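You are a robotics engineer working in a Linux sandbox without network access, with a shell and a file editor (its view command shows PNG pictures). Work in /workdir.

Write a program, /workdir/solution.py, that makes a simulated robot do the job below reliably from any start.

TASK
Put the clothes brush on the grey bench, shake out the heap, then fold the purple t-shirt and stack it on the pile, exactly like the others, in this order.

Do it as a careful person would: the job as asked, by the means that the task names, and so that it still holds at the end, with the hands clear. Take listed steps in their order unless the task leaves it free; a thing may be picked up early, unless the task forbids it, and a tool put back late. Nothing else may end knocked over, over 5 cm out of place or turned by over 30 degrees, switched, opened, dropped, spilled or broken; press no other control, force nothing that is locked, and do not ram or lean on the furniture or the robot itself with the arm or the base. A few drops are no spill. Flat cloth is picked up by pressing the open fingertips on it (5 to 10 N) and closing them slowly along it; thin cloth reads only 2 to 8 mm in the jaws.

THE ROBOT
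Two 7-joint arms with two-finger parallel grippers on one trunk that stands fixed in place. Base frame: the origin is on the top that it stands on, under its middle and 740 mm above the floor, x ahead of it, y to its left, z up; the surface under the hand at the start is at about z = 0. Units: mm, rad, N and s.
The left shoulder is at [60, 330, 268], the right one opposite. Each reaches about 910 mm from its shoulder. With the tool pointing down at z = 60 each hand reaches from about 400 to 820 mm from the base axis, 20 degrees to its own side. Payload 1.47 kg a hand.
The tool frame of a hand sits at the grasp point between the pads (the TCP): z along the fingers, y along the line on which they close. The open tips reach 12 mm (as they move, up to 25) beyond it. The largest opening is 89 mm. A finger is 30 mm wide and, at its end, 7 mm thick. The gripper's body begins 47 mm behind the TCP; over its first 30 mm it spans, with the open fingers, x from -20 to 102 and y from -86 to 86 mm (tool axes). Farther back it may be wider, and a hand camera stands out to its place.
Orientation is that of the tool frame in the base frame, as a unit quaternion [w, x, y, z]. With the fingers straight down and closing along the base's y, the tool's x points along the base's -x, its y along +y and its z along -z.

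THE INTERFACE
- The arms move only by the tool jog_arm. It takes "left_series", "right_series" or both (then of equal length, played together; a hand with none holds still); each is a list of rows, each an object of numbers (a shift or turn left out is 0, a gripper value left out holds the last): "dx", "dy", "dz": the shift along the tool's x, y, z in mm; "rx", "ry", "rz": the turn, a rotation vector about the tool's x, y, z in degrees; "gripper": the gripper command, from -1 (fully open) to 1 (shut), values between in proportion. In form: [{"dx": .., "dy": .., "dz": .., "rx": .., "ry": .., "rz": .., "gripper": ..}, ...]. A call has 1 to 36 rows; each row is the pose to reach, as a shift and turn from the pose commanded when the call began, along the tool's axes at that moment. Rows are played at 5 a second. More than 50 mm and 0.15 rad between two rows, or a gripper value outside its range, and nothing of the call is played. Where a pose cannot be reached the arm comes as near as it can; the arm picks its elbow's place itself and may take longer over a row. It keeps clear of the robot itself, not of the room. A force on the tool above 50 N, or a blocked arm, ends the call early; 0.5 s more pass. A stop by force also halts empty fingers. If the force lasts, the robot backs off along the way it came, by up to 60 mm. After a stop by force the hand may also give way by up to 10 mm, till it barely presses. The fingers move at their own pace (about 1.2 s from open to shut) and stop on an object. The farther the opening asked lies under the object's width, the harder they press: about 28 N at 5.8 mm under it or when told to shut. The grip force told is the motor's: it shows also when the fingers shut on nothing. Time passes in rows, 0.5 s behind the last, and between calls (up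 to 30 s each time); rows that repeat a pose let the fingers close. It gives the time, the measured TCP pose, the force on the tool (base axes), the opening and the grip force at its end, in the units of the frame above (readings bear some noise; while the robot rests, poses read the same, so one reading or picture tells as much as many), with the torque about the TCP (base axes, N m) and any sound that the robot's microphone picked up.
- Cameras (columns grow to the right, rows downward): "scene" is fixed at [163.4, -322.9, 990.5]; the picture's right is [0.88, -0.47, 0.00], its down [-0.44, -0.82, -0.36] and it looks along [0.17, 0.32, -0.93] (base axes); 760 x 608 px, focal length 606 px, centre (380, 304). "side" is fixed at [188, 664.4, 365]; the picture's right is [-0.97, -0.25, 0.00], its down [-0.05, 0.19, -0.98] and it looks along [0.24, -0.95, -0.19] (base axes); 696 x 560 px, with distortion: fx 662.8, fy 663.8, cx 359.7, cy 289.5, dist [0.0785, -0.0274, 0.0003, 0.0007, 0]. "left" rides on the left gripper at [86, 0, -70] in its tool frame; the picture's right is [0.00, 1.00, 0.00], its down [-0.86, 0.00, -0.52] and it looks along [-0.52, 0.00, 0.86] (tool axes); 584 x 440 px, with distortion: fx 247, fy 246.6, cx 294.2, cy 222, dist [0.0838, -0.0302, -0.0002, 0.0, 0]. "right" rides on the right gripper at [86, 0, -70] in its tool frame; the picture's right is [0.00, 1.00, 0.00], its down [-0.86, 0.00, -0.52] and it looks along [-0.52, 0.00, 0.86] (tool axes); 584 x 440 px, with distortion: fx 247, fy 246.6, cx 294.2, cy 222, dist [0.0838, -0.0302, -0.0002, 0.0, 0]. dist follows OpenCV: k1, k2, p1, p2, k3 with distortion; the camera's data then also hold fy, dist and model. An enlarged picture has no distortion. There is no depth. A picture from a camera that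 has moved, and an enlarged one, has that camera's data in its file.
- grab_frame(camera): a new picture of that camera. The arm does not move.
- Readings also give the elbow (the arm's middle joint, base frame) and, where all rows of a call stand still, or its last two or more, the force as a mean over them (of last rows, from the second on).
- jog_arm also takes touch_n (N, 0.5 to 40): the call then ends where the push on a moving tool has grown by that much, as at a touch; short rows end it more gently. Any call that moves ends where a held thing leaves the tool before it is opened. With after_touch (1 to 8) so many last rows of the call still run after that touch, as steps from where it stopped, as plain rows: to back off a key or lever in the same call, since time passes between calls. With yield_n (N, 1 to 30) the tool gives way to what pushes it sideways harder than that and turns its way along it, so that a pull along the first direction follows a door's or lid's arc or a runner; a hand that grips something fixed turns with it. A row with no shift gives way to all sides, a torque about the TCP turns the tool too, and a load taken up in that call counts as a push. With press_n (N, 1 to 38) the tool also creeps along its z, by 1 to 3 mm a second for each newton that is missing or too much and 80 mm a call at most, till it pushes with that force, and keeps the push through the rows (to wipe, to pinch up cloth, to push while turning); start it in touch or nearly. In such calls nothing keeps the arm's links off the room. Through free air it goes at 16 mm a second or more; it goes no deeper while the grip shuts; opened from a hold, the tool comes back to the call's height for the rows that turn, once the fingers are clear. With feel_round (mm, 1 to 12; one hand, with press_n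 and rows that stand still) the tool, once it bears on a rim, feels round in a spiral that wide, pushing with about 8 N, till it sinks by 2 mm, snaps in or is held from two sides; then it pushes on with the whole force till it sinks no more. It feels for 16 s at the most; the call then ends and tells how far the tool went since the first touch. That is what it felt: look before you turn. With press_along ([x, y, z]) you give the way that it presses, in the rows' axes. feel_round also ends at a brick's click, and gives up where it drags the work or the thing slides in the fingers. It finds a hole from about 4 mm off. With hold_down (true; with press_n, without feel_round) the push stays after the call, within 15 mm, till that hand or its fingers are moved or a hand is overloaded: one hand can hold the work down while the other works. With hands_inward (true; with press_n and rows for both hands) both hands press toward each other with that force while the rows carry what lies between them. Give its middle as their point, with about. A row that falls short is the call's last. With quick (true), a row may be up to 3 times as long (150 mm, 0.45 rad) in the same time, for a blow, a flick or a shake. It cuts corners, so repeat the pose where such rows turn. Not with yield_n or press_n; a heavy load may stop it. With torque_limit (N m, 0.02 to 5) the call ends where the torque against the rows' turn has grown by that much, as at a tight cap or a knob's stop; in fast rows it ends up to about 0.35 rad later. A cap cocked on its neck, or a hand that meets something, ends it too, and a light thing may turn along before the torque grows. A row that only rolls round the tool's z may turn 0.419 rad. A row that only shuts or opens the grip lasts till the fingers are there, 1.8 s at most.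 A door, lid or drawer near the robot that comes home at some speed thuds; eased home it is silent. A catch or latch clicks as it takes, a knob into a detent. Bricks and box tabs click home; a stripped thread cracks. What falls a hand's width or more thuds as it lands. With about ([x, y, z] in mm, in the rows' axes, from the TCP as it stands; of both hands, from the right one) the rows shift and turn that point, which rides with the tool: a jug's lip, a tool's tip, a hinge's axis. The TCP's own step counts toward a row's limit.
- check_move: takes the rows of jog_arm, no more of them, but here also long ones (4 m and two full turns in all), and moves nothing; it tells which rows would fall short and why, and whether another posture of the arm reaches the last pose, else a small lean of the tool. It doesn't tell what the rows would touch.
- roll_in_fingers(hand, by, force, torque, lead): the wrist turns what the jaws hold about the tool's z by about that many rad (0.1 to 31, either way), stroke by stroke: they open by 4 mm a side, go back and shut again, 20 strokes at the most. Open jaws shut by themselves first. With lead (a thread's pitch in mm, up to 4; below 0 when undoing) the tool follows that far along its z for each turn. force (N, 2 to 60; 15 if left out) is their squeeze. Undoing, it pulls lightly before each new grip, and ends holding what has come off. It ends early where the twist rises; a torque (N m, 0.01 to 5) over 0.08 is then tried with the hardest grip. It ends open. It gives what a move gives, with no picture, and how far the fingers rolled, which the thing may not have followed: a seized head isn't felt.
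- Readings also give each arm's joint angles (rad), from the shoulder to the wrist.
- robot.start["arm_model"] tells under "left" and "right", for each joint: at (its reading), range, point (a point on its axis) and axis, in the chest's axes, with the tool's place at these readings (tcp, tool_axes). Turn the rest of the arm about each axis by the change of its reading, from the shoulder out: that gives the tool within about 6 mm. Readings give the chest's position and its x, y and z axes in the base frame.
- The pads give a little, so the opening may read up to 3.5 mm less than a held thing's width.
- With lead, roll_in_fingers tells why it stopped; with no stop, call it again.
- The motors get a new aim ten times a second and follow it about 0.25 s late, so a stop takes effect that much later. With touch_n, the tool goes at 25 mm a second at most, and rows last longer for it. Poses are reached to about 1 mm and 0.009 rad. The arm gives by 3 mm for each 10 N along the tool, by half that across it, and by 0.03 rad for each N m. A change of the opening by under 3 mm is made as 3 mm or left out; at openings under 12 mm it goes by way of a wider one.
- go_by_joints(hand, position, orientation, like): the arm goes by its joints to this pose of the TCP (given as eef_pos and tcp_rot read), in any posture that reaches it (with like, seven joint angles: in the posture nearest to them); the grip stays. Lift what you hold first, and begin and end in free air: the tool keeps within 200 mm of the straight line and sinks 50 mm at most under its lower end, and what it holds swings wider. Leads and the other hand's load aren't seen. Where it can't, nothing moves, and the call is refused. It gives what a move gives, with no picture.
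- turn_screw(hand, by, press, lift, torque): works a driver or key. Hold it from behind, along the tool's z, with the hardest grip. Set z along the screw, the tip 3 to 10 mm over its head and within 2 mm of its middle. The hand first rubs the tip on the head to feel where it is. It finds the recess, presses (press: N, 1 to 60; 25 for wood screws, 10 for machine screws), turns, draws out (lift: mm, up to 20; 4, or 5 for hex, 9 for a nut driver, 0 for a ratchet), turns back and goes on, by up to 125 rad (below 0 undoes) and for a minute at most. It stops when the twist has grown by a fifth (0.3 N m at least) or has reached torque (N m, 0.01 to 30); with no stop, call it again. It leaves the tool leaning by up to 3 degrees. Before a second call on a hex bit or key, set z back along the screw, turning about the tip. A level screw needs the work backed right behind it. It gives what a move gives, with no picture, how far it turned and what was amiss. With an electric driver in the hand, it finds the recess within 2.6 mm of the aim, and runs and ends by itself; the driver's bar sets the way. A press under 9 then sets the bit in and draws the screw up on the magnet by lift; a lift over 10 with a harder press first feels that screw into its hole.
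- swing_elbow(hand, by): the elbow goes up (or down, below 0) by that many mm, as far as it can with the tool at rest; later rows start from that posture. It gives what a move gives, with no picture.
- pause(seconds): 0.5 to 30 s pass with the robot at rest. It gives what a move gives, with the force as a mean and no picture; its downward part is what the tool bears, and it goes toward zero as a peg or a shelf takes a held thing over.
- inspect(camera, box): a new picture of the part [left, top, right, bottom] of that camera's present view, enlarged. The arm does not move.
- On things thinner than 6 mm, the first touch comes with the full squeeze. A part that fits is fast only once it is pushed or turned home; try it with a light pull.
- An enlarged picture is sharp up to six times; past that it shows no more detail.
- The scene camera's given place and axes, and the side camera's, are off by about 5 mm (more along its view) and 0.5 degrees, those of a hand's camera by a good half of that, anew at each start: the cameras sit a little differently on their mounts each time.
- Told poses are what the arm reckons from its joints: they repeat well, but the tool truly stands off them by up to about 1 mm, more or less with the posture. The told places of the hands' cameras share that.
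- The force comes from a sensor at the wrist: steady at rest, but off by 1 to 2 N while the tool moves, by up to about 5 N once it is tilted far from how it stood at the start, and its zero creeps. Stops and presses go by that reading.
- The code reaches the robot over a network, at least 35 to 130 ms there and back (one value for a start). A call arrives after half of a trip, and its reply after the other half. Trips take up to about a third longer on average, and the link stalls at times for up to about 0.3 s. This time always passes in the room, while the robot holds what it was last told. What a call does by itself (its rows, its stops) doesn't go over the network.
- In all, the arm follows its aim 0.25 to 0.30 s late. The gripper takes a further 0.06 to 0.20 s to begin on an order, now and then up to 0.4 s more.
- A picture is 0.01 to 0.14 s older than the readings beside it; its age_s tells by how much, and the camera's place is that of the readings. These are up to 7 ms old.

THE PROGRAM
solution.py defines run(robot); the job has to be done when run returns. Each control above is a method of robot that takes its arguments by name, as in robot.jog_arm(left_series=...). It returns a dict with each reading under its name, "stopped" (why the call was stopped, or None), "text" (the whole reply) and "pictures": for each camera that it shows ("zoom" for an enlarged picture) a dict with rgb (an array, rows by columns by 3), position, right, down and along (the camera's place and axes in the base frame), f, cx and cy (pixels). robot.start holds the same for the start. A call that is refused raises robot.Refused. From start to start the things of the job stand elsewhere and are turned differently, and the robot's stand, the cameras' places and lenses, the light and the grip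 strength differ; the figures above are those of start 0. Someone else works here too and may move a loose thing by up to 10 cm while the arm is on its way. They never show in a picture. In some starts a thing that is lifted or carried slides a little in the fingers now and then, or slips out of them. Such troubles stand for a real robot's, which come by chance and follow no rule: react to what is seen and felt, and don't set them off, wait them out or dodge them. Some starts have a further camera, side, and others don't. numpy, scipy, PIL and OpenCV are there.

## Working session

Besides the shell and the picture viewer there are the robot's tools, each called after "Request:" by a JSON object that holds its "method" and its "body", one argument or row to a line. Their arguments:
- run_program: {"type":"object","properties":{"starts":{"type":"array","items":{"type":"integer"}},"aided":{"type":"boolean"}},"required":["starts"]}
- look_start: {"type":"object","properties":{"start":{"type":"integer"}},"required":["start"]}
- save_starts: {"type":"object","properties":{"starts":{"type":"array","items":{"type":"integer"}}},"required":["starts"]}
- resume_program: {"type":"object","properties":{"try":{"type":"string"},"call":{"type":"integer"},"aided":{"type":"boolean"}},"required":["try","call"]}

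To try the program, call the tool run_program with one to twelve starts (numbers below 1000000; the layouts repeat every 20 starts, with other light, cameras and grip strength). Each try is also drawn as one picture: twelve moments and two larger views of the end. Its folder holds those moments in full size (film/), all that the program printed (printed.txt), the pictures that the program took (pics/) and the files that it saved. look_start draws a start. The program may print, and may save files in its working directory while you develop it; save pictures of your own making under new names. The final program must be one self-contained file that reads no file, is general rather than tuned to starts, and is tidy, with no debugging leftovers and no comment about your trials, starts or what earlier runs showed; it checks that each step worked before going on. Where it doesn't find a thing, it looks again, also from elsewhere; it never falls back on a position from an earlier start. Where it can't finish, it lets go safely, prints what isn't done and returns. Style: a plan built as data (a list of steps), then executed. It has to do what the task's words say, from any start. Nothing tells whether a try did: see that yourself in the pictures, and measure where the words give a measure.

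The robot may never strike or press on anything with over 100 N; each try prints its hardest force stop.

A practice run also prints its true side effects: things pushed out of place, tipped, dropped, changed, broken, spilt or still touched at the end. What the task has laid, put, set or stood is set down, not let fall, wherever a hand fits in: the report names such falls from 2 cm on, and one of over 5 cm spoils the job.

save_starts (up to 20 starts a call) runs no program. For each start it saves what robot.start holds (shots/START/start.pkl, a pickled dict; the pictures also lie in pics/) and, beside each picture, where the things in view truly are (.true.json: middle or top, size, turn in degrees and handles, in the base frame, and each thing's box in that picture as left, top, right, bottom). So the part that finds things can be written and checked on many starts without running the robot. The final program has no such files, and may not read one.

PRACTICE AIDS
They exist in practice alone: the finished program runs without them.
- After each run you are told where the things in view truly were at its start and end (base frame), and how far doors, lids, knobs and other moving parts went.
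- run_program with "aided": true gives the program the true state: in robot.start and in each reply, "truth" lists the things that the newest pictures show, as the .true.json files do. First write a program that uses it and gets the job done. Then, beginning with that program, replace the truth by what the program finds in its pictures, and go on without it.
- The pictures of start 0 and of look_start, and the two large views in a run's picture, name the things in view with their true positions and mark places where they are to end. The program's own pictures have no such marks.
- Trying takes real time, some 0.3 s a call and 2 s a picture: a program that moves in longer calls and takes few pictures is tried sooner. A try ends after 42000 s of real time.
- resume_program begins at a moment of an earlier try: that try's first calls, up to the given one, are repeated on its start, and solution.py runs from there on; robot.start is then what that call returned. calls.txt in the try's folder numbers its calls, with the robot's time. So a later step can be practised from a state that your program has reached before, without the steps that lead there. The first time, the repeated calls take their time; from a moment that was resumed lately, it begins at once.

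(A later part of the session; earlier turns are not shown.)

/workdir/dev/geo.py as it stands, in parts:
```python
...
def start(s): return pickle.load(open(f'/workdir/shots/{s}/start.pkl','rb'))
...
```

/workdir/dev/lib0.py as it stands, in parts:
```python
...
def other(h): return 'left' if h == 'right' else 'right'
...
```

Request:
{"method": "run_program", "body": {
  "starts": [4,9,10,15],
  "aided": true
}}

```text
start 4: the program ran to its end; ended at 20 s after 66 calls; force stops 0; side effects: none; picture: runs/008_start4/film.png
truly, at the start (base frame, mm): clothes brush middle [336.0, 6.0, 59.0], turned 4.0 degrees; grey bench top [295.0, 147.0, 0.0], turned -90.0 degrees; purple t-shirt middle [287.0, 356.0, 54.0], its own corners (two of the hem, then the upper outer ends) [[205.0, 394.0, 2.0], [230.0, 377.0, 2.0], [199.0, 307.0, 26.0], [211.0, 314.0, 1.0]], the middle of its top edge [317.0, 346.0, 87.0], 10% lying open; folded pink t-shirt middle [376.0, -88.0, 34.0], turned -79.0 degrees; laundry tray middle [181.0, 650.0, 25.0], turned -156.0 degrees; folded grey t-shirt middle [389.0, -74.0, 14.0], turned -81.0 degrees; shirt board middle [382.0, -83.0, 3.0], turned -80.0 degrees
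truly, at the end (base frame, mm): clothes brush middle [336.0, 6.0, 59.0], turned 4.0 degrees; grey bench top [295.0, 147.0, 0.0], turned -90.0 degrees; purple t-shirt middle [287.0, 356.0, 54.0], its own corners (two of the hem, then the upper outer ends) [[205.0, 394.0, 2.0], [230.0, 377.0, 2.0], [199.0, 307.0, 26.0], [211.0, 314.0, 1.0]], the middle of its top edge [317.0, 346.0, 87.0], 10% lying open; orange cloth middle [307.0, -427.0, 20.0], its own corners [[250.0, -377.0, 1.0], [216.0, -442.0, 8.0], [403.0, -458.0, 1.0], [355.0, -335.0, 1.0]], 23% lying open; folded pink t-shirt middle [376.0, -88.0, 34.0], turned -79.0 degrees; folded grey t-shirt middle [389.0, -74.0, 14.0], turned -81.0 degrees; shirt board middle [382.0, -83.0, 3.0], turned -80.0 degrees

start 9: the program ran to its end; ended at 15 s after 66 calls; force stops 0; side effects: none; picture: runs/008_start9/film.png
truly, at the start (base frame, mm): clothes brush middle [310.0, 10.0, 59.0], turned -9.0 degrees; grey bench top [295.0, 147.0, 0.0], turned -90.0 degrees; purple t-shirt middle [303.0, 358.0, 54.0], its own corners (two of the hem, then the upper outer ends) [[384.0, 320.0, 2.0], [360.0, 338.0, 2.0], [391.0, 407.0, 26.0], [379.0, 400.0, 1.0]], the middle of its top edge [273.0, 368.0, 88.0], 10% lying open; folded pink t-shirt middle [328.0, -90.0, 34.0], turned -92.0 degrees; folded grey t-shirt middle [345.0, -89.0, 14.0], turned -94.0 degrees; shirt board middle [335.0, -87.0, 3.0], turned -93.0 degrees; laundry tray middle [194.0, 644.0, 25.0], turned -177.0 degrees
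truly, at the end (base frame, mm): clothes brush middle [310.0, 10.0, 59.0], turned -9.0 degrees; grey bench top [295.0, 147.0, 0.0], turned -90.0 degrees; purple t-shirt middle [303.0, 358.0, 54.0], its own corners (two of the hem, then the upper outer ends) [[384.0, 320.0, 2.0], [360.0, 338.0, 2.0], [391.0, 407.0, 26.0], [379.0, 400.0, 1.0]], the middle of its top edge [273.0, 368.0, 88.0], 10% lying open; orange cloth middle [306.0, -427.0, 20.0], its own corners [[250.0, -377.0, 1.0], [215.0, -442.0, 8.0], [403.0, -459.0, 1.0], [354.0, -335.0, 1.0]], 23% lying open; folded pink t-shirt middle [328.0, -90.0, 34.0], turned -92.0 degrees; folded grey t-shirt middle [345.0, -89.0, 14.0], turned -94.0 degrees; shirt board middle [335.0, -87.0, 3.0], turned -93.0 degrees

start 10: the program ran to its end; ended at 11 s after 18 calls; force stops 0; side effects: none; picture: runs/008_start10/film.png
truly, at the start (base frame, mm): clothes brush middle [379.0, -331.0, 59.0], turned -20.0 degrees; grey bench top [295.0, -203.0, 0.0], turned -90.0 degrees; purple t-shirt middle [303.0, -16.0, 44.0], its own corners (two of the hem, then the upper outer ends) [[397.0, -8.0, 3.0], [293.0, -34.0, 2.0], [384.0, 109.0, 12.0], [372.0, -75.0, 1.0]], the middle of its top edge [194.0, 16.0, 4.0], 12% lying open; folded pink t-shirt middle [378.0, -433.0, 34.0], turned -103.0 degrees; folded grey t-shirt middle [393.0, -429.0, 14.0], turned -105.0 degrees; shirt board middle [385.0, -431.0, 3.0], turned -104.0 degrees; laundry tray middle [318.0, 335.0, 25.0], turned 175.0 degrees
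truly, at the end (base frame, mm): clothes brush middle [379.0, -331.0, 59.0], turned -20.0 degrees; grey bench top [295.0, -203.0, 0.0], turned -90.0 degrees; purple t-shirt middle [303.0, -16.0, 44.0], its own corners (two of the hem, then the upper outer ends) [[397.0, -8.0, 3.0], [293.0, -34.0, 2.0], [384.0, 109.0, 12.0], [372.0, -75.0, 1.0]], the middle of its top edge [194.0, 16.0, 4.0], 12% lying open; folded pink t-shirt middle [378.0, -433.0, 34.0], turned -103.0 degrees; laundry tray middle [318.0, 335.0, 25.0], turned 175.0 degrees; folded grey t-shirt middle [393.0, -429.0, 14.0], turned -105.0 degrees; shirt board middle [385.0, -431.0, 3.0], turned -104.0 degrees

start 15: the program ran to its end; ended at 11 s after 18 calls; force stops 0; side effects: none; picture: runs/008_start15/film.png
truly, at the start (base frame, mm): clothes brush middle [309.0, -259.0, 59.0], turned 1.0 degrees; grey bench top [295.0, -103.0, 0.0], turned -90.0 degrees; purple t-shirt middle [303.0, 84.0, 44.0], its own corners (two of the hem, then the upper outer ends) [[397.0, 92.0, 3.0], [293.0, 66.0, 2.0], [384.0, 209.0, 12.0], [372.0, 25.0, 1.0]], the middle of its top edge [194.0, 116.0, 4.0], 12% lying open; folded pink t-shirt middle [345.0, -354.0, 34.0], turned -81.0 degrees; folded grey t-shirt middle [359.0, -339.0, 14.0], turned -84.0 degrees; shirt board middle [351.0, -349.0, 3.0], turned -83.0 degrees; laundry tray middle [418.0, 451.0, 25.0], turned -168.0 degrees
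truly, at the end (base frame, mm): clothes brush middle [309.0, -259.0, 59.0], turned 1.0 degrees; grey bench top [295.0, -103.0, 0.0], turned -90.0 degrees; purple t-shirt middle [303.0, 84.0, 44.0], its own corners (two of the hem, then the upper outer ends) [[397.0, 92.0, 3.0], [293.0, 66.0, 2.0], [384.0, 209.0, 12.0], [372.0, 25.0, 1.0]], the middle of its top edge [194.0, 116.0, 4.0], 12% lying open; folded pink t-shirt middle [345.0, -354.0, 34.0], turned -81.0 degrees; folded grey t-shirt middle [359.0, -339.0, 14.0], turned -84.0 degrees; shirt board middle [351.0, -349.0, 3.0], turned -83.0 degrees; laundry tray middle [418.0, 451.0, 25.0], turned -168.0 degrees
```

```bash
cd /workdir; for r in runs/007_start{0,12,19,7} runs/008_start{4,9,10,15}; do echo "== $r" $(grep -h "^wall\|^pile" $r/log.txt | tr '\n' ' '); grep "^T1" $r/log.txt | grep -v "\-90 90" | sed 's/T1 //; s/every row is in reach/ok/; s/ hand : row//g; s/ and [0-9.]* rad//g; s/(1 is at the shoulder)//; s/; it does with.*axes//; s/the arm would meet/MEET/g; s/the arm is stretched/STR/g; s/short by //g; s/ [0-9.]*s / /' | cut -c1-150; done
```

```text
== runs/007_start0 wall 1798793685.0011218 pile [ 363. -523.] -2.0 wall 1798793709.9617746
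(0, 0) 0 0 ok
(0, 0) -90 0 ok
(20, 60) 0 0 ok
(20, 60) -90 0 ok
(30, 120) 0 0 ok
(30, 120) -90 0 ok
(40, 200) 0 0 ok
(40, 200) -90 0 ok
== runs/007_start12 wall 1798793685.3231757 pile [ 335. -578.] 6.0 wall 1798793703.1221216
(0, 0) 0 0 left 5 (row 5: MEET the other arm; 23.0 mm; ncp)
(0, 0) -90 0 left 5 (row 5: MEET the other arm; 23.0 mm; ncp)
(20, 60) 0 0 left 6 (row 6: MEET the other arm; 41.0 mm; ncp)
(20, 60) -90 0 ok
(30, 120) 0 0 left 6 (row 6: MEET the other arm; 15.0 mm; another posture of the arm reaches the last pose)
(30, 120) -90 0 left 6 (row 6: MEET the robot's body; 39.0 mm; ncp)
(40, 200) 0 0 ok
(40, 200) -90 0 ok
== runs/007_start19 wall 1798793684.9556718 pile [ 351. -557.] -12.0 wall 1798793699.4529831
(0, 0) 0 0 left 2, 3 (row 2: STR; 51.0 mm; another posture of the arm reaches the last pose)
(0, 0) -90 0 left 2, 3, 6 (row 2: STR; 49.0 mm; another posture of the arm reaches the last pose)
(20, 60) 0 0 ok
(20, 60) -90 0 ok
(30, 120) 0 0 ok
(30, 120) -90 0 ok
(40, 200) 0 0 ok
(40, 200) -90 0 ok
== runs/007_start7 wall 1798793685.388938 pile [ 345. -465.] -8.0 wall 1798793699.5960894
(0, 0) 0 0 left 6 (row 6: MEET the other arm; 13.0 mm; another posture of the arm reaches the last pose)
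(0, 0) -90 0 left 6 (row 6: MEET the robot's body; 23.0 mm; ncp)
(20, 60) 0 0 ok
(20, 60) -90 0 ok
(30, 120) 0 0 ok
(30, 120) -90 0 ok
(40, 200) 0 0 right 6 (row 6: joint 2, 4 at its end ; 10.0 mm; another posture of the arm reaches the last pose)
(40, 200) -90 0 right 6 (row 6: joint 2, 4 at its end ; 10.0 mm; another posture of the arm reaches the last pose)
== runs/008_start4 wall 1798793736.8578084 pile [376. -88.] 11.0 wall 1798793787.6787317
(0, 0) 0 0 ok
(0, 0) -90 0 ok
(20, 60) 0 0 ok
(20, 60) -90 0 ok
(30, 120) 0 0 ok
(30, 120) -90 0 ok
(40, 200) 0 0 ok
(40, 200) -90 0 ok
== runs/008_start9 wall 1798793736.2825303 pile [328. -90.] -2.0 wall 1798793786.005622
(0, 0) 0 0 ok
(0, 0) -90 0 ok
(20, 60) 0 0 ok
(20, 60) -90 0 ok
(30, 120) 0 0 ok
(30, 120) -90 0 ok
(40, 200) 0 0 ok
(40, 200) -90 0 ok
== runs/008_start10 wall 1798793734.6073737 pile [ 378. -433.] -13.0 wall 1798793747.6264877
(0, 0) 0 0 ok
(0, 0) -90 0 ok
(20, 60) 0 0 ok
(20, 60) -90 0 ok
(30, 120) 0 0 ok
(30, 120) -90 0 ok
(40, 200) 0 0 ok
(40, 200) -90 0 ok
== runs/008_start15 wall 1798793735.8518937 pile [ 345. -354.] 9.0 wall 1798793754.86991
(0, 0) 0 0 left 6 (row 6: MEET the other arm; 40.0 mm; another posture of the arm reaches the last pose)
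(0, 0) -90 0 left 6 (row 6: MEET the other arm; 56.0 mm; ncp)
(20, 60) 0 0 ok
(20, 60) -90 0 ok
(30, 120) 0 0 ok
(30, 120) -90 0 ok
(40, 200) 0 0 ok
(40, 200) -90 0 ok
```

```bash
cd /workdir; cat > /tmp/f.py <<'E'
import re,sys
for l in open(sys.argv[1]):
    if l.startswith(sys.argv[2]):
        l=l.strip().replace('every row is in reach','ok')
        l=re.sub(r' hand : row ([\d, ]+)',lambda m:' r%s..%s '%(m.group(1).split(',')[0].strip(),m.group(1).split(',')[-1].strip()),l)
        l=re.sub(r'\(row \d+: (.*?); short by ([\d.]+).*?(ncp|last pose)[^a-z]*(it does[^)]*)?\)?',lambda m:'[%s %s]'%(m.group(1).replace('the arm would meet ','').replace(' at its end (1 is at the shoulder)',''),m.group(2)),l)
        print(re.sub(r' xn?=400-\d+i','',l)[:140])
E
python3 /tmp/f.py runs/007_start0/log.txt "L y"; python3 /tmp/f.py runs/008_start4/log.txt NF | grep -v "90 0 \| 0 90 "
```

```text
L y-400 hd0 0.8s left r14..20 [the other arm 14.0]
L y-400 hd-60 0.7s left r14..20 [the other arm 8.0]
L y-300 hd0 0.7s left r15..20 [the other arm 13.0]
L y-300 hd-60 0.7s left r13..20 [the robot's body 13.0]
L y-200 hd0 0.7s left r17..20 [the other arm 18.0]
L y-200 hd-60 0.6s left r17..20 [the other arm 18.0]
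L y-100 hd0 0.3s ok
L y-100 hd-60 0.2s ok
L y0 hd0 0.2s ok
L y0 hd-60 0.7s left r20..20 [the robot's body 4.0]
L y100 hd0 0.3s ok
L y100 hd-60 0.2s ok
L y200 hd0 0.6s left r15..20 [the robot's body 7.0]
L y200 hd-60 0.6s left r15..20 [the robot's body 8.0]
L y300 hd0 0.6s left r12..20 [joint 4 15.0]
L y300 hd-60 0.5s left r12..20 [joint 4 15.0]
L y400 hd0 0.5s left r12..20 [the robot's body 7.0]
L y400 hd60 0.5s left r12..20 [the robot's body 8.0]
L y500 hd0 0.6s left r20..20 [the robot's body 15.0]
L y500 hd60 0.6s left r20..20 [the robot's body 14.0]
NF y-100 near=left 0 0 0.2s ok
NF y-100 near=left 90 90 0.2s ok
NF y-100 near=right 0 0 0.2s ok
NF y-100 near=right 90 90 0.2s ok
NF y50 near=left 0 0 0.2s ok
NF y50 near=left 90 90 0.3s ok
NF y50 near=right 0 0 0.3s ok
NF y50 near=right 90 90 0.3s ok
NF y200 near=left 0 0 0.6s left r9..9 [the robot's body 8.0]
NF y200 near=left 90 90 0.6s left r9..9 [the robot's body 7.0]
NF y200 near=right 0 0 0.2s ok
NF y200 near=right 90 90 0.2s ok
NF y300 near=left 0 0 0.6s left r7..9 [the robot's body 17.0]
NF y300 near=left 90 90 1.1s left r7..9 [the robot's body 16.0]
NF y300 near=right 0 0 0.7s right r9..9 [the robot's body 11.0]
NF y300 near=right 90 90 1.2s right r8..9 [the robot's body 26.0]
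NF y390 near=left 0 0 1.2s left r7..9 [the robot's body 5.0]
NF y390 near=left 90 90 1.2s left r7..9 [the robot's body 5.0]
NF y390 near=right 0 0 1.2s right r9..9 [the other arm 17.0]
NF y390 near=right 90 90 1.1s right r8..9 [the robot's body 21.0]
NF y470 near=left 0 0 1.4s right r1..9 [the arm is stretched 114.0]
NF y470 near=left 90 90 1.4s right r1..9 [the arm is stretched 120.0]
NF y470 near=right 0 0 1.5s right r1..9 [joint 5 12.0]
NF y470 near=right 90 90 1.2s right r9..9 [the other arm 8.0]
```

```bash
cd /workdir/sim; cat > cloth.py <<'E'
import numpy as np, cv2
from scipy.spatial import Delaunay
from jit import build
TH = 2.6; DT = 0.001; MAXC = 60000
def sort(n:'i', O:'i*', LO:'v*'):
    for i in range(1, n):
        k = O[i]; j = i; x = LO[k].w
        while j > 0:
            if LO[O[j - 1]].w <= x: break
            O[j] = O[j - 1]; j -= 1
        O[j] = k
def tri_bary(p:'v', a:'v', b:'v', c:'v') -> 'v':
    e = b - a; f = c - a; q = p - a
    ee = dot(e, e); ef = dot(e, f); ff = dot(f, f); d = 1. / (ee * ff - ef * ef + 1e-6)
    u = (ff * dot(q, e) - ef * dot(q, f)) * d; v = (ee * dot(q, f) - ef * dot(q, e)) * d
    return vec(1. - u - v, u, v)
def add(m:'i', a:'i', b:'i', c:'i', d:'i', w:'v', X:'v*', V:'v*', CI:'i*', CW:'v*', CN:'v*', look:'f') -> 'i':
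    r = X[a] * w.x + X[b] * w.y + X[c] * w.z + X[d] * w.w; l = sqrt(dot(r, r)) + 1e-6; r = r / l
    vn = dot(r, V[a] * w.x + V[b] * w.y + V[c] * w.z + V[d] * w.w)
    if l + min(vn, 0.) * look > TH + 0.9 or m >= MAXC: return m
    CI[4 * m] = a; CI[4 * m + 1] = b; CI[4 * m + 2] = c; CI[4 * m + 3] = d; CW[m] = w; CN[m] = r
    return m + 1
def detect(n:'i', ne:'i', nt:'i', X:'v*', V:'v*', E:'i*', T:'i*', O1:'i*', O2:'i*', LO:'v*', HI:'v*', SL:'v*', SH:'v*', CI:'i*', CW:'v*', CN:'v*', look:'f') -> 'i':
    ax = vec(.45, .7, .55); g = TH * .5 + .45; m = 0
    for i in range(n):
        p = vec(X[i].x, X[i].y, X[i].z, dot(X[i], ax)); q = p + vec(V[i].x, V[i].y, V[i].z, dot(V[i], ax)) * look
        LO[i] = min(p, q) - g; HI[i] = max(p, q) + g
    for i in range(nt):
        LO[n + i] = min(LO[T[3 * i]], LO[T[3 * i + 1]], LO[T[3 * i + 2]]); HI[n + i] = max(HI[T[3 * i]], HI[T[3 * i + 1]], HI[T[3 * i + 2]])
    for i in range(ne):
        LO[n + nt + i] = min(LO[E[2 * i]], LO[E[2 * i + 1]]); HI[n + nt + i] = max(HI[E[2 * i]], HI[E[2 * i + 1]])
    sort(n + nt, O1, LO); sort(ne, O2, LO)
    for i in range(n + nt):
        SL[i] = LO[O1[i]]; SH[i] = HI[O1[i]]
    for i in range(n + nt):
        lo = SL[i]; hi = SH[i]; s = O1[i]
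        for j in range(i + 1, n + nt):
            if SL[j].w > hi.w: break
            o = max(SL[j] - hi, lo - SH[j])
            if max(o.x, o.y, o.z) > 0. or (s < n) == (O1[j] < n): continue
            v = min(s, O1[j]); t = 3 * (max(s, O1[j]) - n); a = T[t]; b = T[t + 1]; c = T[t + 2]
            if v == a or v == b or v == c: continue
            w = tri_bary(X[v], X[a], X[b], X[c])
            if min(w.x, w.y, w.z) < -.12: continue
            w = max(w, 0.); w = w / (w.x + w.y + w.z)
            m = add(m, v, a, b, c, vec(1., -w.x, -w.y, -w.z), X, V, CI, CW, CN, look)
    for i in range(ne):
        SL[i] = LO[O2[i]]; SH[i] = HI[O2[i]]
    for i in range(ne):
        lo = SL[i]; hi = SH[i]; a = E[2 * (O2[i] - n - nt)]; b = E[2 * (O2[i] - n - nt) + 1]; e = X[b] - X[a]; ee = dot(e, e)
        for j in range(i + 1, ne):
            if SL[j].w > hi.w: break
            o = max(SL[j] - hi, lo - SH[j])
            if max(o.x, o.y, o.z) > 0.: continue
            c = E[2 * (O2[j] - n - nt)]; d = E[2 * (O2[j] - n - nt) + 1]
            if a == c or a == d or b == c or b == d: continue
            f = X[d] - X[c]; q = X[a] - X[c]; ef = dot(e, f); ff = dot(f, f); det = ee * ff - ef * ef
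            if det < .01 * ee * ff: continue
            u = (ef * dot(f, q) - ff * dot(e, q)) / det; k = (ee * dot(f, q) - ef * dot(e, q)) / det
            if u < .05 or u > .95 or k < .05 or k > .95: continue
            m = add(m, a, b, c, d, vec(1. - u, u, k - 1., -k), X, V, CI, CW, CN, look)
    return m
def touch(p:'v', old:'v', nrm:'v', depth:'f', mu:'f') -> 'v':
    if depth <= 0.: return p
    d = p - old; d = d - nrm * dot(d, nrm)
    return p + nrm * depth - d * min(1., mu * depth / (sqrt(dot(d, d)) + 1e-9))
def step(ns:'i', n:'i', ne:'i', nb:'i', m:'i', X:'v*', V:'v*', P:'v*', W:'f*', N:'v*', E:'i*', EL:'f*', B:'i*', BK:'v*', CI:'i*', CW:'v*', CN:'v*', F:'v*', no:'i', OB:'v*', wall:'f', left:'f', mu:'f', muc:'f'):
    for s in range(ns):
        for i in range(nb):
            a = B[4 * i]; b = B[4 * i + 1]; c = B[4 * i + 2]; d = B[4 * i + 3]; k = BK[i]
            r = X[a] * k.x + X[b] * k.y + X[c] * k.z + X[d] * k.w + (V[a] * k.x + V[b] * k.y + V[c] * k.z + V[d] * k.w) * .01
            V[a] -= r * (k.x * W[a]); V[b] -= r * (k.y * W[b]); V[c] -= r * (k.z * W[c]); V[d] -= r * (k.w * W[d])
        for i in range(n):
            vn = dot(V[i], N[i])
            V[i] += (vec(0., 0., -9810.) - V[i] * .7 - N[i] * (vn * (1.5 + abs(vn) * .003))) * (DT * W[i])
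            P[i] = X[i] + V[i] * DT
        for it in range(2):
            for j in range(ne):
                i = j if it == 0 else ne - 1 - j
                a = E[2 * i]; b = E[2 * i + 1]; r = P[b] - P[a]; w = W[a] + W[b]
                c1 = 1. - EL[i] / (sqrt(dot(r, r)) + 1e-6)
                r = r * (c1 * (1. if c1 > 0. else .03) / (w + 1e-6))
                P[a] += r * W[a]; P[b] -= r * W[b]
                if w == 1.:
                    F[a] += r; F[b] -= r
        for i in range(m):
            a = CI[4 * i]; b = CI[4 * i + 1]; c = CI[4 * i + 2]; d = CI[4 * i + 3]; k = CW[i]
            r = P[a] * k.x + P[b] * k.y + P[c] * k.z + P[d] * k.w; depth = min(TH - dot(r, CN[i]), 1.5) * .25
            if depth <= 0.: continue
            kw = k * vec(W[a], W[b], W[c], W[d]); w = dot(kw, k) + kw.w * k.w
            if w < .15: continue
            r = (touch(r, X[a] * k.x + X[b] * k.y + X[c] * k.z + X[d] * k.w, CN[i], depth, muc) - r) / w
            P[a] += r * kw.x; P[b] += r * kw.y; P[c] += r * kw.z; P[d] += r * kw.w
        for i in range(n):
            p = P[i]; x = X[i]
            if W[i] > 0.:
                if p.y < left and p.z > -30.: p = touch(p, x, vec(0., 0., 1.), 1.3 - p.z, mu)
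                p = touch(p, x, vec(-1., 0., 0.), p.x + 2. - wall, mu)
                for j in range(no):
                    o = OB[2 * j]; h = OB[2 * j + 1]; r = p - o
                    if p.z > h.z + 2. or r.x * r.x + r.y * r.y > (h.x + h.y + h.w + 2.) * (h.x + h.y + h.w + 2.): continue
                    ux = vec(sqrt(1. - o.w * o.w), o.w, 0.); uy = vec(-o.w, ux.x, 0.)
                    r = r - ux * max(-h.x, min(h.x, dot(r, ux))) - uy * max(-h.y, min(h.y, dot(r, uy))) - vec(0., 0., min(p.z, h.z - h.w))
                    r = vec(r.x, r.y, r.z); l = sqrt(dot(r, r)) + 1e-6
                    p = touch(p, x, r / l, min(h.w + 1.3 - l, 1.), mu * 1.3)
                V[i] = (p - x) / DT
            X[i] = p
def normals(n:'i', nt:'i', X:'v*', T:'i*', N:'v*'):
    for i in range(n): N[i] = vec(0., 0., 0.)
    for i in range(nt):
        a = T[3 * i]; b = T[3 * i + 1]; c = T[3 * i + 2]; r = cross(X[b] - X[a], X[c] - X[a])
        N[a] += r; N[b] += r; N[c] += r
    for i in range(n): N[i] = N[i] / (sqrt(dot(N[i], N[i])) + 1e-6)
def raster(nt:'i', T:'i*', S:'v*', A:'v*', w:'i', h:'i', Z:'f*', OUT:'v*'):
    for i in range(nt):
        a = S[T[3 * i]]; b = S[T[3 * i + 1]]; c = S[T[3 * i + 2]]; lo = min(a, b, c); hi = max(a, b, c)
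        det = (b.x - a.x) * (c.y - a.y) - (b.y - a.y) * (c.x - a.x)
        if lo.z < 20. or abs(det) < 1e-4: continue
        for y in range(max(0, floor(lo.y)), min(h, floor(hi.y) + 2)):
            for x in range(max(0, floor(lo.x)), min(w, floor(hi.x) + 2)):
                u = ((x - a.x) * (c.y - a.y) - (y - a.y) * (c.x - a.x)) / det; v = ((b.x - a.x) * (y - a.y) - (b.y - a.y) * (x - a.x)) / det
                z = a.z + u * (b.z - a.z) + v * (c.z - a.z)
                if u >= 0. and v >= 0. and u + v <= 1. and z < Z[y * w + x]:
                    q = A[T[3 * i]] * (1. - u - v) + A[T[3 * i + 1]] * u + A[T[3 * i + 2]] * v
                    Z[y * w + x] = z; OUT[y * w + x] = vec(q.x, q.y, q.z, det)
K = build(sort, tri_bary, add, detect, touch, step, normals, raster)
HALF = np.array([(0, -5), (72, -17), (90, 2), (203, 44), (367, 154), (285, 276), (243, 255), (240, 652)], float)
POLY = np.vstack([HALF, HALF[:0:-1] * [-1, 1]])
def f4(a): o = np.zeros((len(a), 4), 'f4'); o[:, :a.shape[1]] = a; return o
class Cloth:
    def __init__(s, h=19., c=16., mu=.5, muc=.55):
        pts = []
        for a, b in zip(POLY, np.roll(POLY, -1, 0)):
            k = max(1, round(np.linalg.norm(b - a) / h)); pts += [a + (b - a) * i / k for i in range(k)]
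        pg = POLY.astype('f4')
        for j, y in enumerate(np.arange(0, 652, h * .866)):
            pts += [(x, y) for x in (np.arange(-30, 31) + .5 * (j % 2)) * h if cv2.pointPolygonTest(pg, (float(x), float(y)), True) > h * .55]
        U = np.array(pts); T = Delaunay(U).simplices
        T = T[[cv2.pointPolygonTest(pg, tuple(map(float, U[t].mean(0))), True) > 1 for t in T]]
        cr = lambda a, b: a[..., 0] * b[..., 1] - a[..., 1] * b[..., 0]
        fl = cr(U[T[:, 1]] - U[T[:, 0]], U[T[:, 2]] - U[T[:, 0]]) < 0; T[fl] = T[fl][:, ::-1]
        ed = {}
        for t in T:
            for i in range(3): ed.setdefault(tuple(sorted((t[i], t[i - 1]))), []).append(t[i - 2])
        s.U, s.T, s.E = U, np.ascontiguousarray(T, 'i4'), np.array(list(ed), 'i4'); n = s.n = len(U)
        s.E = np.ascontiguousarray(s.E[np.random.RandomState(0).permutation(len(s.E))])
        s.EL = np.linalg.norm(U[s.E[:, 0]] - U[s.E[:, 1]], axis=1).astype('f4'); s.area = cv2.contourArea(pg)
        B, BK = [], []
        for (a, b), o in ed.items():
            if len(o) == 2:
                e = U[b] - U[a]; l = np.linalg.norm(e); t = [(U[k] - U[a]) @ e / l / l for k in o]; hh = [abs(cr(e, U[k] - U[a])) / l for k in o]
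                k = np.array([-(1 - t[0]) / hh[0] - (1 - t[1]) / hh[1], -t[0] / hh[0] - t[1] / hh[1], 1 / hh[0], 1 / hh[1]])
                B.append([a, b, *o]); BK.append(k * np.sqrt(9810 * c ** 3 * 2 * l / sum(hh) / (s.area / n) * DT))
        s.B, s.BK = np.array(B, 'i4'), np.array(BK, 'f4'); s.mu, s.muc = mu, muc
        s.X = f4(U); s.X[:, 2] = 2; s.V, s.P, s.N, s.F = (np.zeros((n, 4), 'f4') for _ in range(4)); s.W = np.ones(n, 'f4')
        nt, ne = len(T), len(s.E); s.O1 = np.arange(n + nt, dtype='i4'); s.O2 = np.arange(n + nt, n + nt + ne, dtype='i4')
        s.LO, s.HI, s.SL, s.SH = (np.zeros((n + nt + ne, 4), 'f4') for _ in range(4))
        s.CI = np.zeros(4 * MAXC, 'i4'); s.CW, s.CN = np.zeros((MAXC, 4), 'f4'), np.zeros((MAXC, 4), 'f4')
        s.OB = np.zeros((0, 4), 'f4'); s.wall = s.left = 1e5
    def advance(s, ms):
        s.F[:] = 0; K['normals'](s.n, len(s.T), s.X, s.T, s.N)
        k = 5 if np.abs(s.V).max() > 250 else 10
        for _ in range(ms // k):
            s.m = K['detect'](s.n, len(s.E), len(s.T), s.X, s.V, s.E, s.T, s.O1, s.O2, s.LO, s.HI, s.SL, s.SH, s.CI, s.CW, s.CN, k * DT)
            K['step'](k, s.n, len(s.E), len(s.B), s.m, s.X, s.V, s.P, s.W, s.N, s.E, s.EL, s.B, s.BK, s.CI, s.CW, s.CN, s.F, len(s.OB) // 2, s.OB, s.wall, s.left, s.mu, s.muc)
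        s.F *= .15 / s.n * 1e-3 / DT ** 2 / ms
    def view(s, axes=(0, 1, 2), box=(-500, 500, -500, 500), res=2.):
        w, h = int((box[1] - box[0]) / res), int((box[3] - box[2]) / res); X = s.X
        S = f4(np.c_[(X[:, axes[0]] - box[0]) / res, (box[3] - X[:, axes[1]]) / res, 5000 - X[:, axes[2]]]); Z = np.full((h, w), 1e4, 'f4'); O = np.zeros((h, w, 4), 'f4')
        K['raster'](len(s.T), s.T, S, f4(np.c_[s.U, np.abs(s.N[:, axes[2]])]), w, h, Z, O)
        im = np.where((O[..., 3:] > 0), [200, 120, 150], [120, 120, 220]) * (.4 + .6 * O[..., 2:3]) * (1 - .15 * ((O[..., :1] // 48 + O[..., 1:2] // 48) % 2))
        im[cv2.dilate(-Z, np.ones((2, 2))) + Z > 2] *= .4; im[Z > 9e3] = 200; return im.astype('u1')
if __name__ == '__main__':
    import time
    c = Cloth(); print(c.n, len(c.E)); c.X[:, 1] -= 300; ims = []
    def go(ids, d, T):
        t = time.time(); c.W[:] = 1; c.W[ids] = 0; c.V[ids, :3] = np.array(d) / T
        for _ in range(int(T * 50)): c.advance(20)
        print('%.2f s/s' % ((time.time() - t) / T), c.m, c.F[ids].sum(0).round(2), np.abs(c.V).max(), c.X[:, 2].min(), c.X[:, 2].max())
        ims.append(np.vstack([c.view(res=4), c.view((1, 2, 0), (-500, 500, -50, 950), 4)]))
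    near = lambda p: np.nonzero(np.linalg.norm(c.U - p, axis=1) < 20)[0]
    go(near([60, 300]), [0, 0, 600], 2); go(near([60, 300]), [0, 0, -500], 2); go([], [0, 0, 0], 1)
    go(near([235, 645]), [0, 0, 900], 3); go(near([235, 645]), [0, 0, 0], 1); go(near([235, 645]), [0, -700, -880], 4); go([], [0, 0, 0], 1)
    cv2.imwrite('/tmp/m.png', np.hstack(ims))
E
python3 cloth.py
```

```text
1118 3222
0.63 s/s 1170 [-0.    0.01 -1.49  0.  ] 344.1467 151.96019 601.9878
0.90 s/s 2725 [-0.02  0.01  0.01  0.  ] 566.5359 1.3 101.98779
0.77 s/s 3107 [0. 0. 0. 0.] 32.44781 1.3 75.94179
0.79 s/s 379 [ 0.04  0.02 -1.51  0.  ] 334.80832 103.95801 901.2756
0.46 s/s 451 [-0.02 -0.   -1.46  0.  ] 173.87389 100.2448 901.2756
0.63 s/s 2601 [-0.03  0.05 -0.02  0.  ] 220.0 1.3 40.041046
0.40 s/s 2523 [0. 0. 0. 0.] 19.073484 1.3 40.023552
```

View /tmp/m.png

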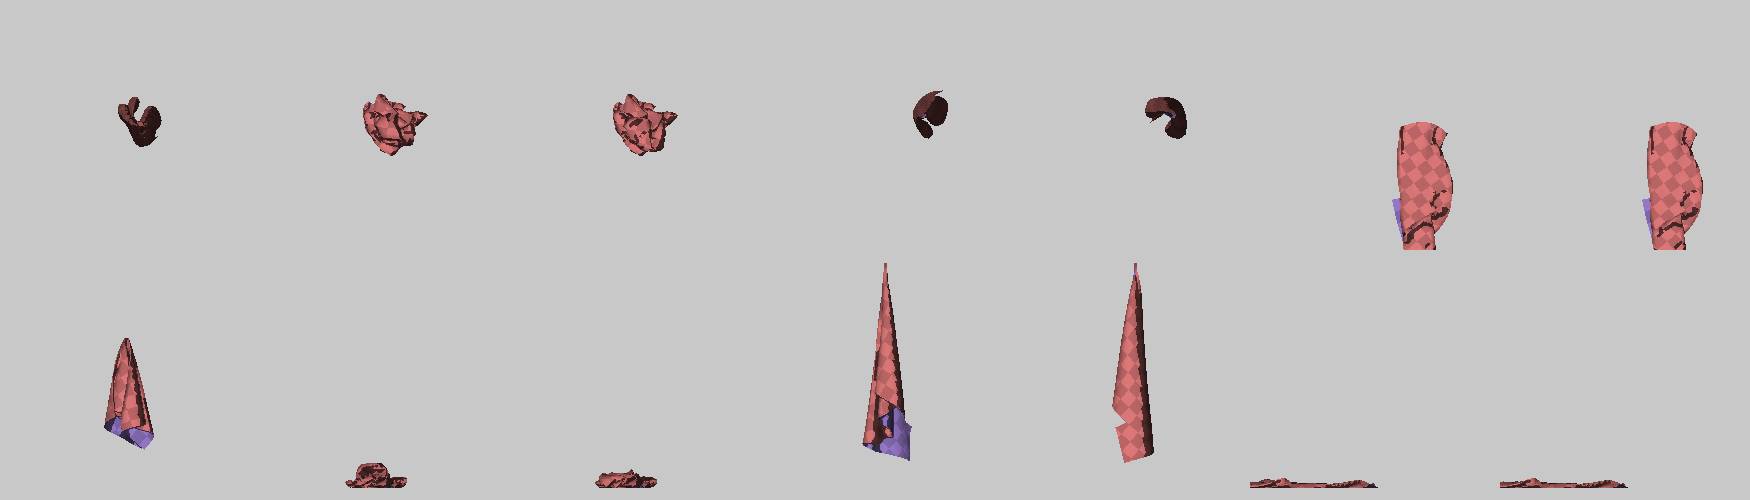

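```bash
cd /workdir
cat > /tmp/a.py <<'E'
import sys; sys.path.insert(0,'dev')
from geo import *
from scipy.spatial.transform import Rotation as Rot
acc=[]
for s in range(20):
    S=start(s); o=[]
    for h in ('left','right'):
        p=S['pictures'][h]; q=S[h+'_tcp_rot']; R=Rot.from_quat([*q[1:],q[0]]).as_matrix()
        o.append((p['rgb'].shape[:2],p['f'],p['cx'],p['cy'],np.round(R.T@(np.array(p['position'])-S[h+'_eef_pos'])).tolist(),np.round(R.T@p['along'],2).tolist()))
        acc.append(cv2.resize(p['rgb'],(584,440)))
    print(s,o[0],o[1][1],'side' in S['pictures'],np.round(S['left_eef_pos']),np.round(S['right_eef_pos']))
a=np.array(acc); cv2.imwrite('/tmp/m.png',np.hstack([np.percentile(a,90,axis=0),np.percentile(a,10,axis=0)*2]).clip(0,255).astype('u1')[:,:,::-1])
E
python3 /tmp/a.py; grep -h "pinch stop" runs/006_start{1,7,13}/log.txt | cut -c1-250
```

```text
0 ((440, 584), 247.0, 294.2, 222.0, [86.0, -0.0, -70.0], [-0.52, -0.0, 0.86]) 247.0 True [375. 114. 337.] [ 370. -276.  337.]
1 ((440, 584), 247.0, 294.2, 222.0, [87.0, -0.0, -70.0], [-0.52, -0.0, 0.86]) 247.0 True [377. 104. 303.] [ 416. -279.  378.]
2 ((440, 584), 247.0, 294.2, 222.0, [87.0, 0.0, -70.0], [-0.52, 0.0, 0.86]) 247.0 True [441. 140. 285.] [ 415. -204.  318.]
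3 ((440, 584), 247.0, 294.2, 222.0, [86.0, -1.0, -70.0], [-0.52, -0.0, 0.86]) 247.0 True [364. 145. 315.] [ 430. -170.  300.]
4 ((440, 584), 247.0, 294.2, 222.0, [86.0, 1.0, -70.0], [-0.52, 0.0, 0.86]) 247.0 True [387. 511. 308.] [319.  33. 392.]
5 ((440, 584), 247.0, 294.2, 222.0, [85.0, -0.0, -69.0], [-0.52, -0.0, 0.86]) 247.0 True [412. 487. 352.] [390.  34. 331.]
6 ((440, 584), 247.0, 294.2, 222.0, [86.0, 1.0, -69.0], [-0.52, -0.0, 0.86]) 247.0 True [373. 119. 349.] [ 424. -186.  280.]
7 ((440, 584), 247.0, 294.2, 222.0, [87.0, 0.0, -69.0], [-0.52, 0.0, 0.86]) 247.0 True [385.  77. 378.] [ 330. -212.  383.]
8 ((440, 584), 247.0, 294.2, 222.0, [87.0, 1.0, -70.0], [-0.52, -0.0, 0.86]) 247.0 True [355. 350. 370.] [390. -35. 312.]
9 ((440, 584), 247.0, 294.2, 222.0, [86.0, -1.0, -70.0], [-0.52, 0.0, 0.86]) 247.0 True [345. 408. 339.] [463.   0. 346.]
10 ((440, 584), 247.0, 294.2, 222.0, [86.0, 1.0, -70.0], [-0.52, -0.0, 0.86]) 247.0 True [369. 131. 352.] [ 390. -248.  331.]
11 ((440, 584), 247.0, 294.2, 222.0, [87.0, 1.0, -70.0], [-0.52, -0.0, 0.86]) 247.0 True [352. 464. 343.] [387.  60. 281.]
12 ((440, 584), 247.0, 294.2, 222.0, [86.0, 0.0, -70.0], [-0.52, 0.0, 0.86]) 247.0 True [318.  39. 385.] [ 358. -294.  324.]
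13 ((440, 584), 247.0, 294.2, 222.0, [85.0, 0.0, -69.0], [-0.52, -0.0, 0.86]) 247.0 True [390. 250. 321.] [ 434. -162.  302.]
14 ((440, 584), 247.0, 294.2, 222.0, [87.0, 0.0, -69.0], [-0.52, 0.0, 0.86]) 247.0 True [317.  49. 385.] [ 269. -671.  278.]
15 ((440, 584), 247.0, 294.2, 222.0, [85.0, -0.0, -70.0], [-0.52, -0.0, 0.86]) 247.0 True [379. 266. 327.] [ 434. -161.  295.]
16 ((440, 584), 247.0, 294.2, 222.0, [86.0, -0.0, -70.0], [-0.52, 0.0, 0.86]) 247.0 True [427. 453. 385.] [389.  42. 358.]
17 ((440, 584), 247.0, 294.2, 222.0, [87.0, 0.0, -70.0], [-0.52, 0.0, 0.86]) 247.0 True [354. 168. 339.] [ 363. -147.  353.]
18 ((440, 584), 247.0, 294.2, 222.0, [85.0, -1.0, -70.0], [-0.52, 0.0, 0.85]) 247.0 True [377. 105. 326.] [ 345. -186.  369.]
19 ((440, 584), 247.0, 294.2, 222.0, [87.0, -0.0, -70.0], [-0.52, 0.0, 0.86]) 247.0 True [463.  -8. 329.] [ 438. -348.  287.]
[1866s clk 90.7] pinch stop=None | l [297.9, 140.7, 29.4] F[1.6, 0.0, 4.8] gap 5.0 g27.9 | r [300.8, -450.9, 331.1] F[0.1, 0.4, 0.2] gap 88.8 g0.1
[3032s clk 119.9] pinch stop=None | l [251.7, 161.2, 32.8] F[0.2, -1.4, 5.8] gap 9.6 g28.2 | r [299.6, -450.6, 326.5] F[0.0, 0.7, 0.4] gap 74.9 g0.1
[2229s clk 105.8] pinch stop=None | l [328.5, -59.2, 28.8] F[-1.4, 0.4, 6.8] gap 6.5 g10.5 | r [300.2, -450.7, 330.7] F[0.4, 0.8, -0.2] gap 88.7 g0.1
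[3154s clk 133.9] pinch stop=None | l [300.2, 34.2, 26.9] F[-0.5, 0.0, 7.9] gap 4.7 g21.1 | r [300.7, -450.8, 327.7] F[0.4, 0.8, -0.4] gap 74.7 g0.0
[3621s clk 153.8] pinch stop=None | l [329.8, 279.3, 538.9] F[0.0, 0.1, -0.5] gap 4.3 g21.0 | r [233.5, 86.7, 26.7] F[-0.8, 0.6, 5.7] gap 4.7 g20.5
[1818s clk 93.5] pinch stop=None | l [266.1, 183.9, 29.9] F[-0.1, 0.2, 5.7] gap 4.8 g25.5 | r [299.6, -449.8, 329.7] F[0.1, -0.1, 0.1] gap 88.8 g0.0
[2888s clk 121.8] pinch stop=None | l [238.9, 160.6, 25.8] F[-0.4, -1.7, 6.1] gap 5.2 g15.9 | r [302.1, -450.5, 327.7] F[0.2, -0.1, 0.1] gap 74.8 g0.0
[3480s clk 140.9] pinch stop=None | l [329.3, 326.7, 539.7] F[-0.1, -0.5, -1.8] gap 5.2 g15.2 | r [198.5, 213.4, 30.5] F[2.0, 0.9, 5.8] gap 6.0 g15.1
```

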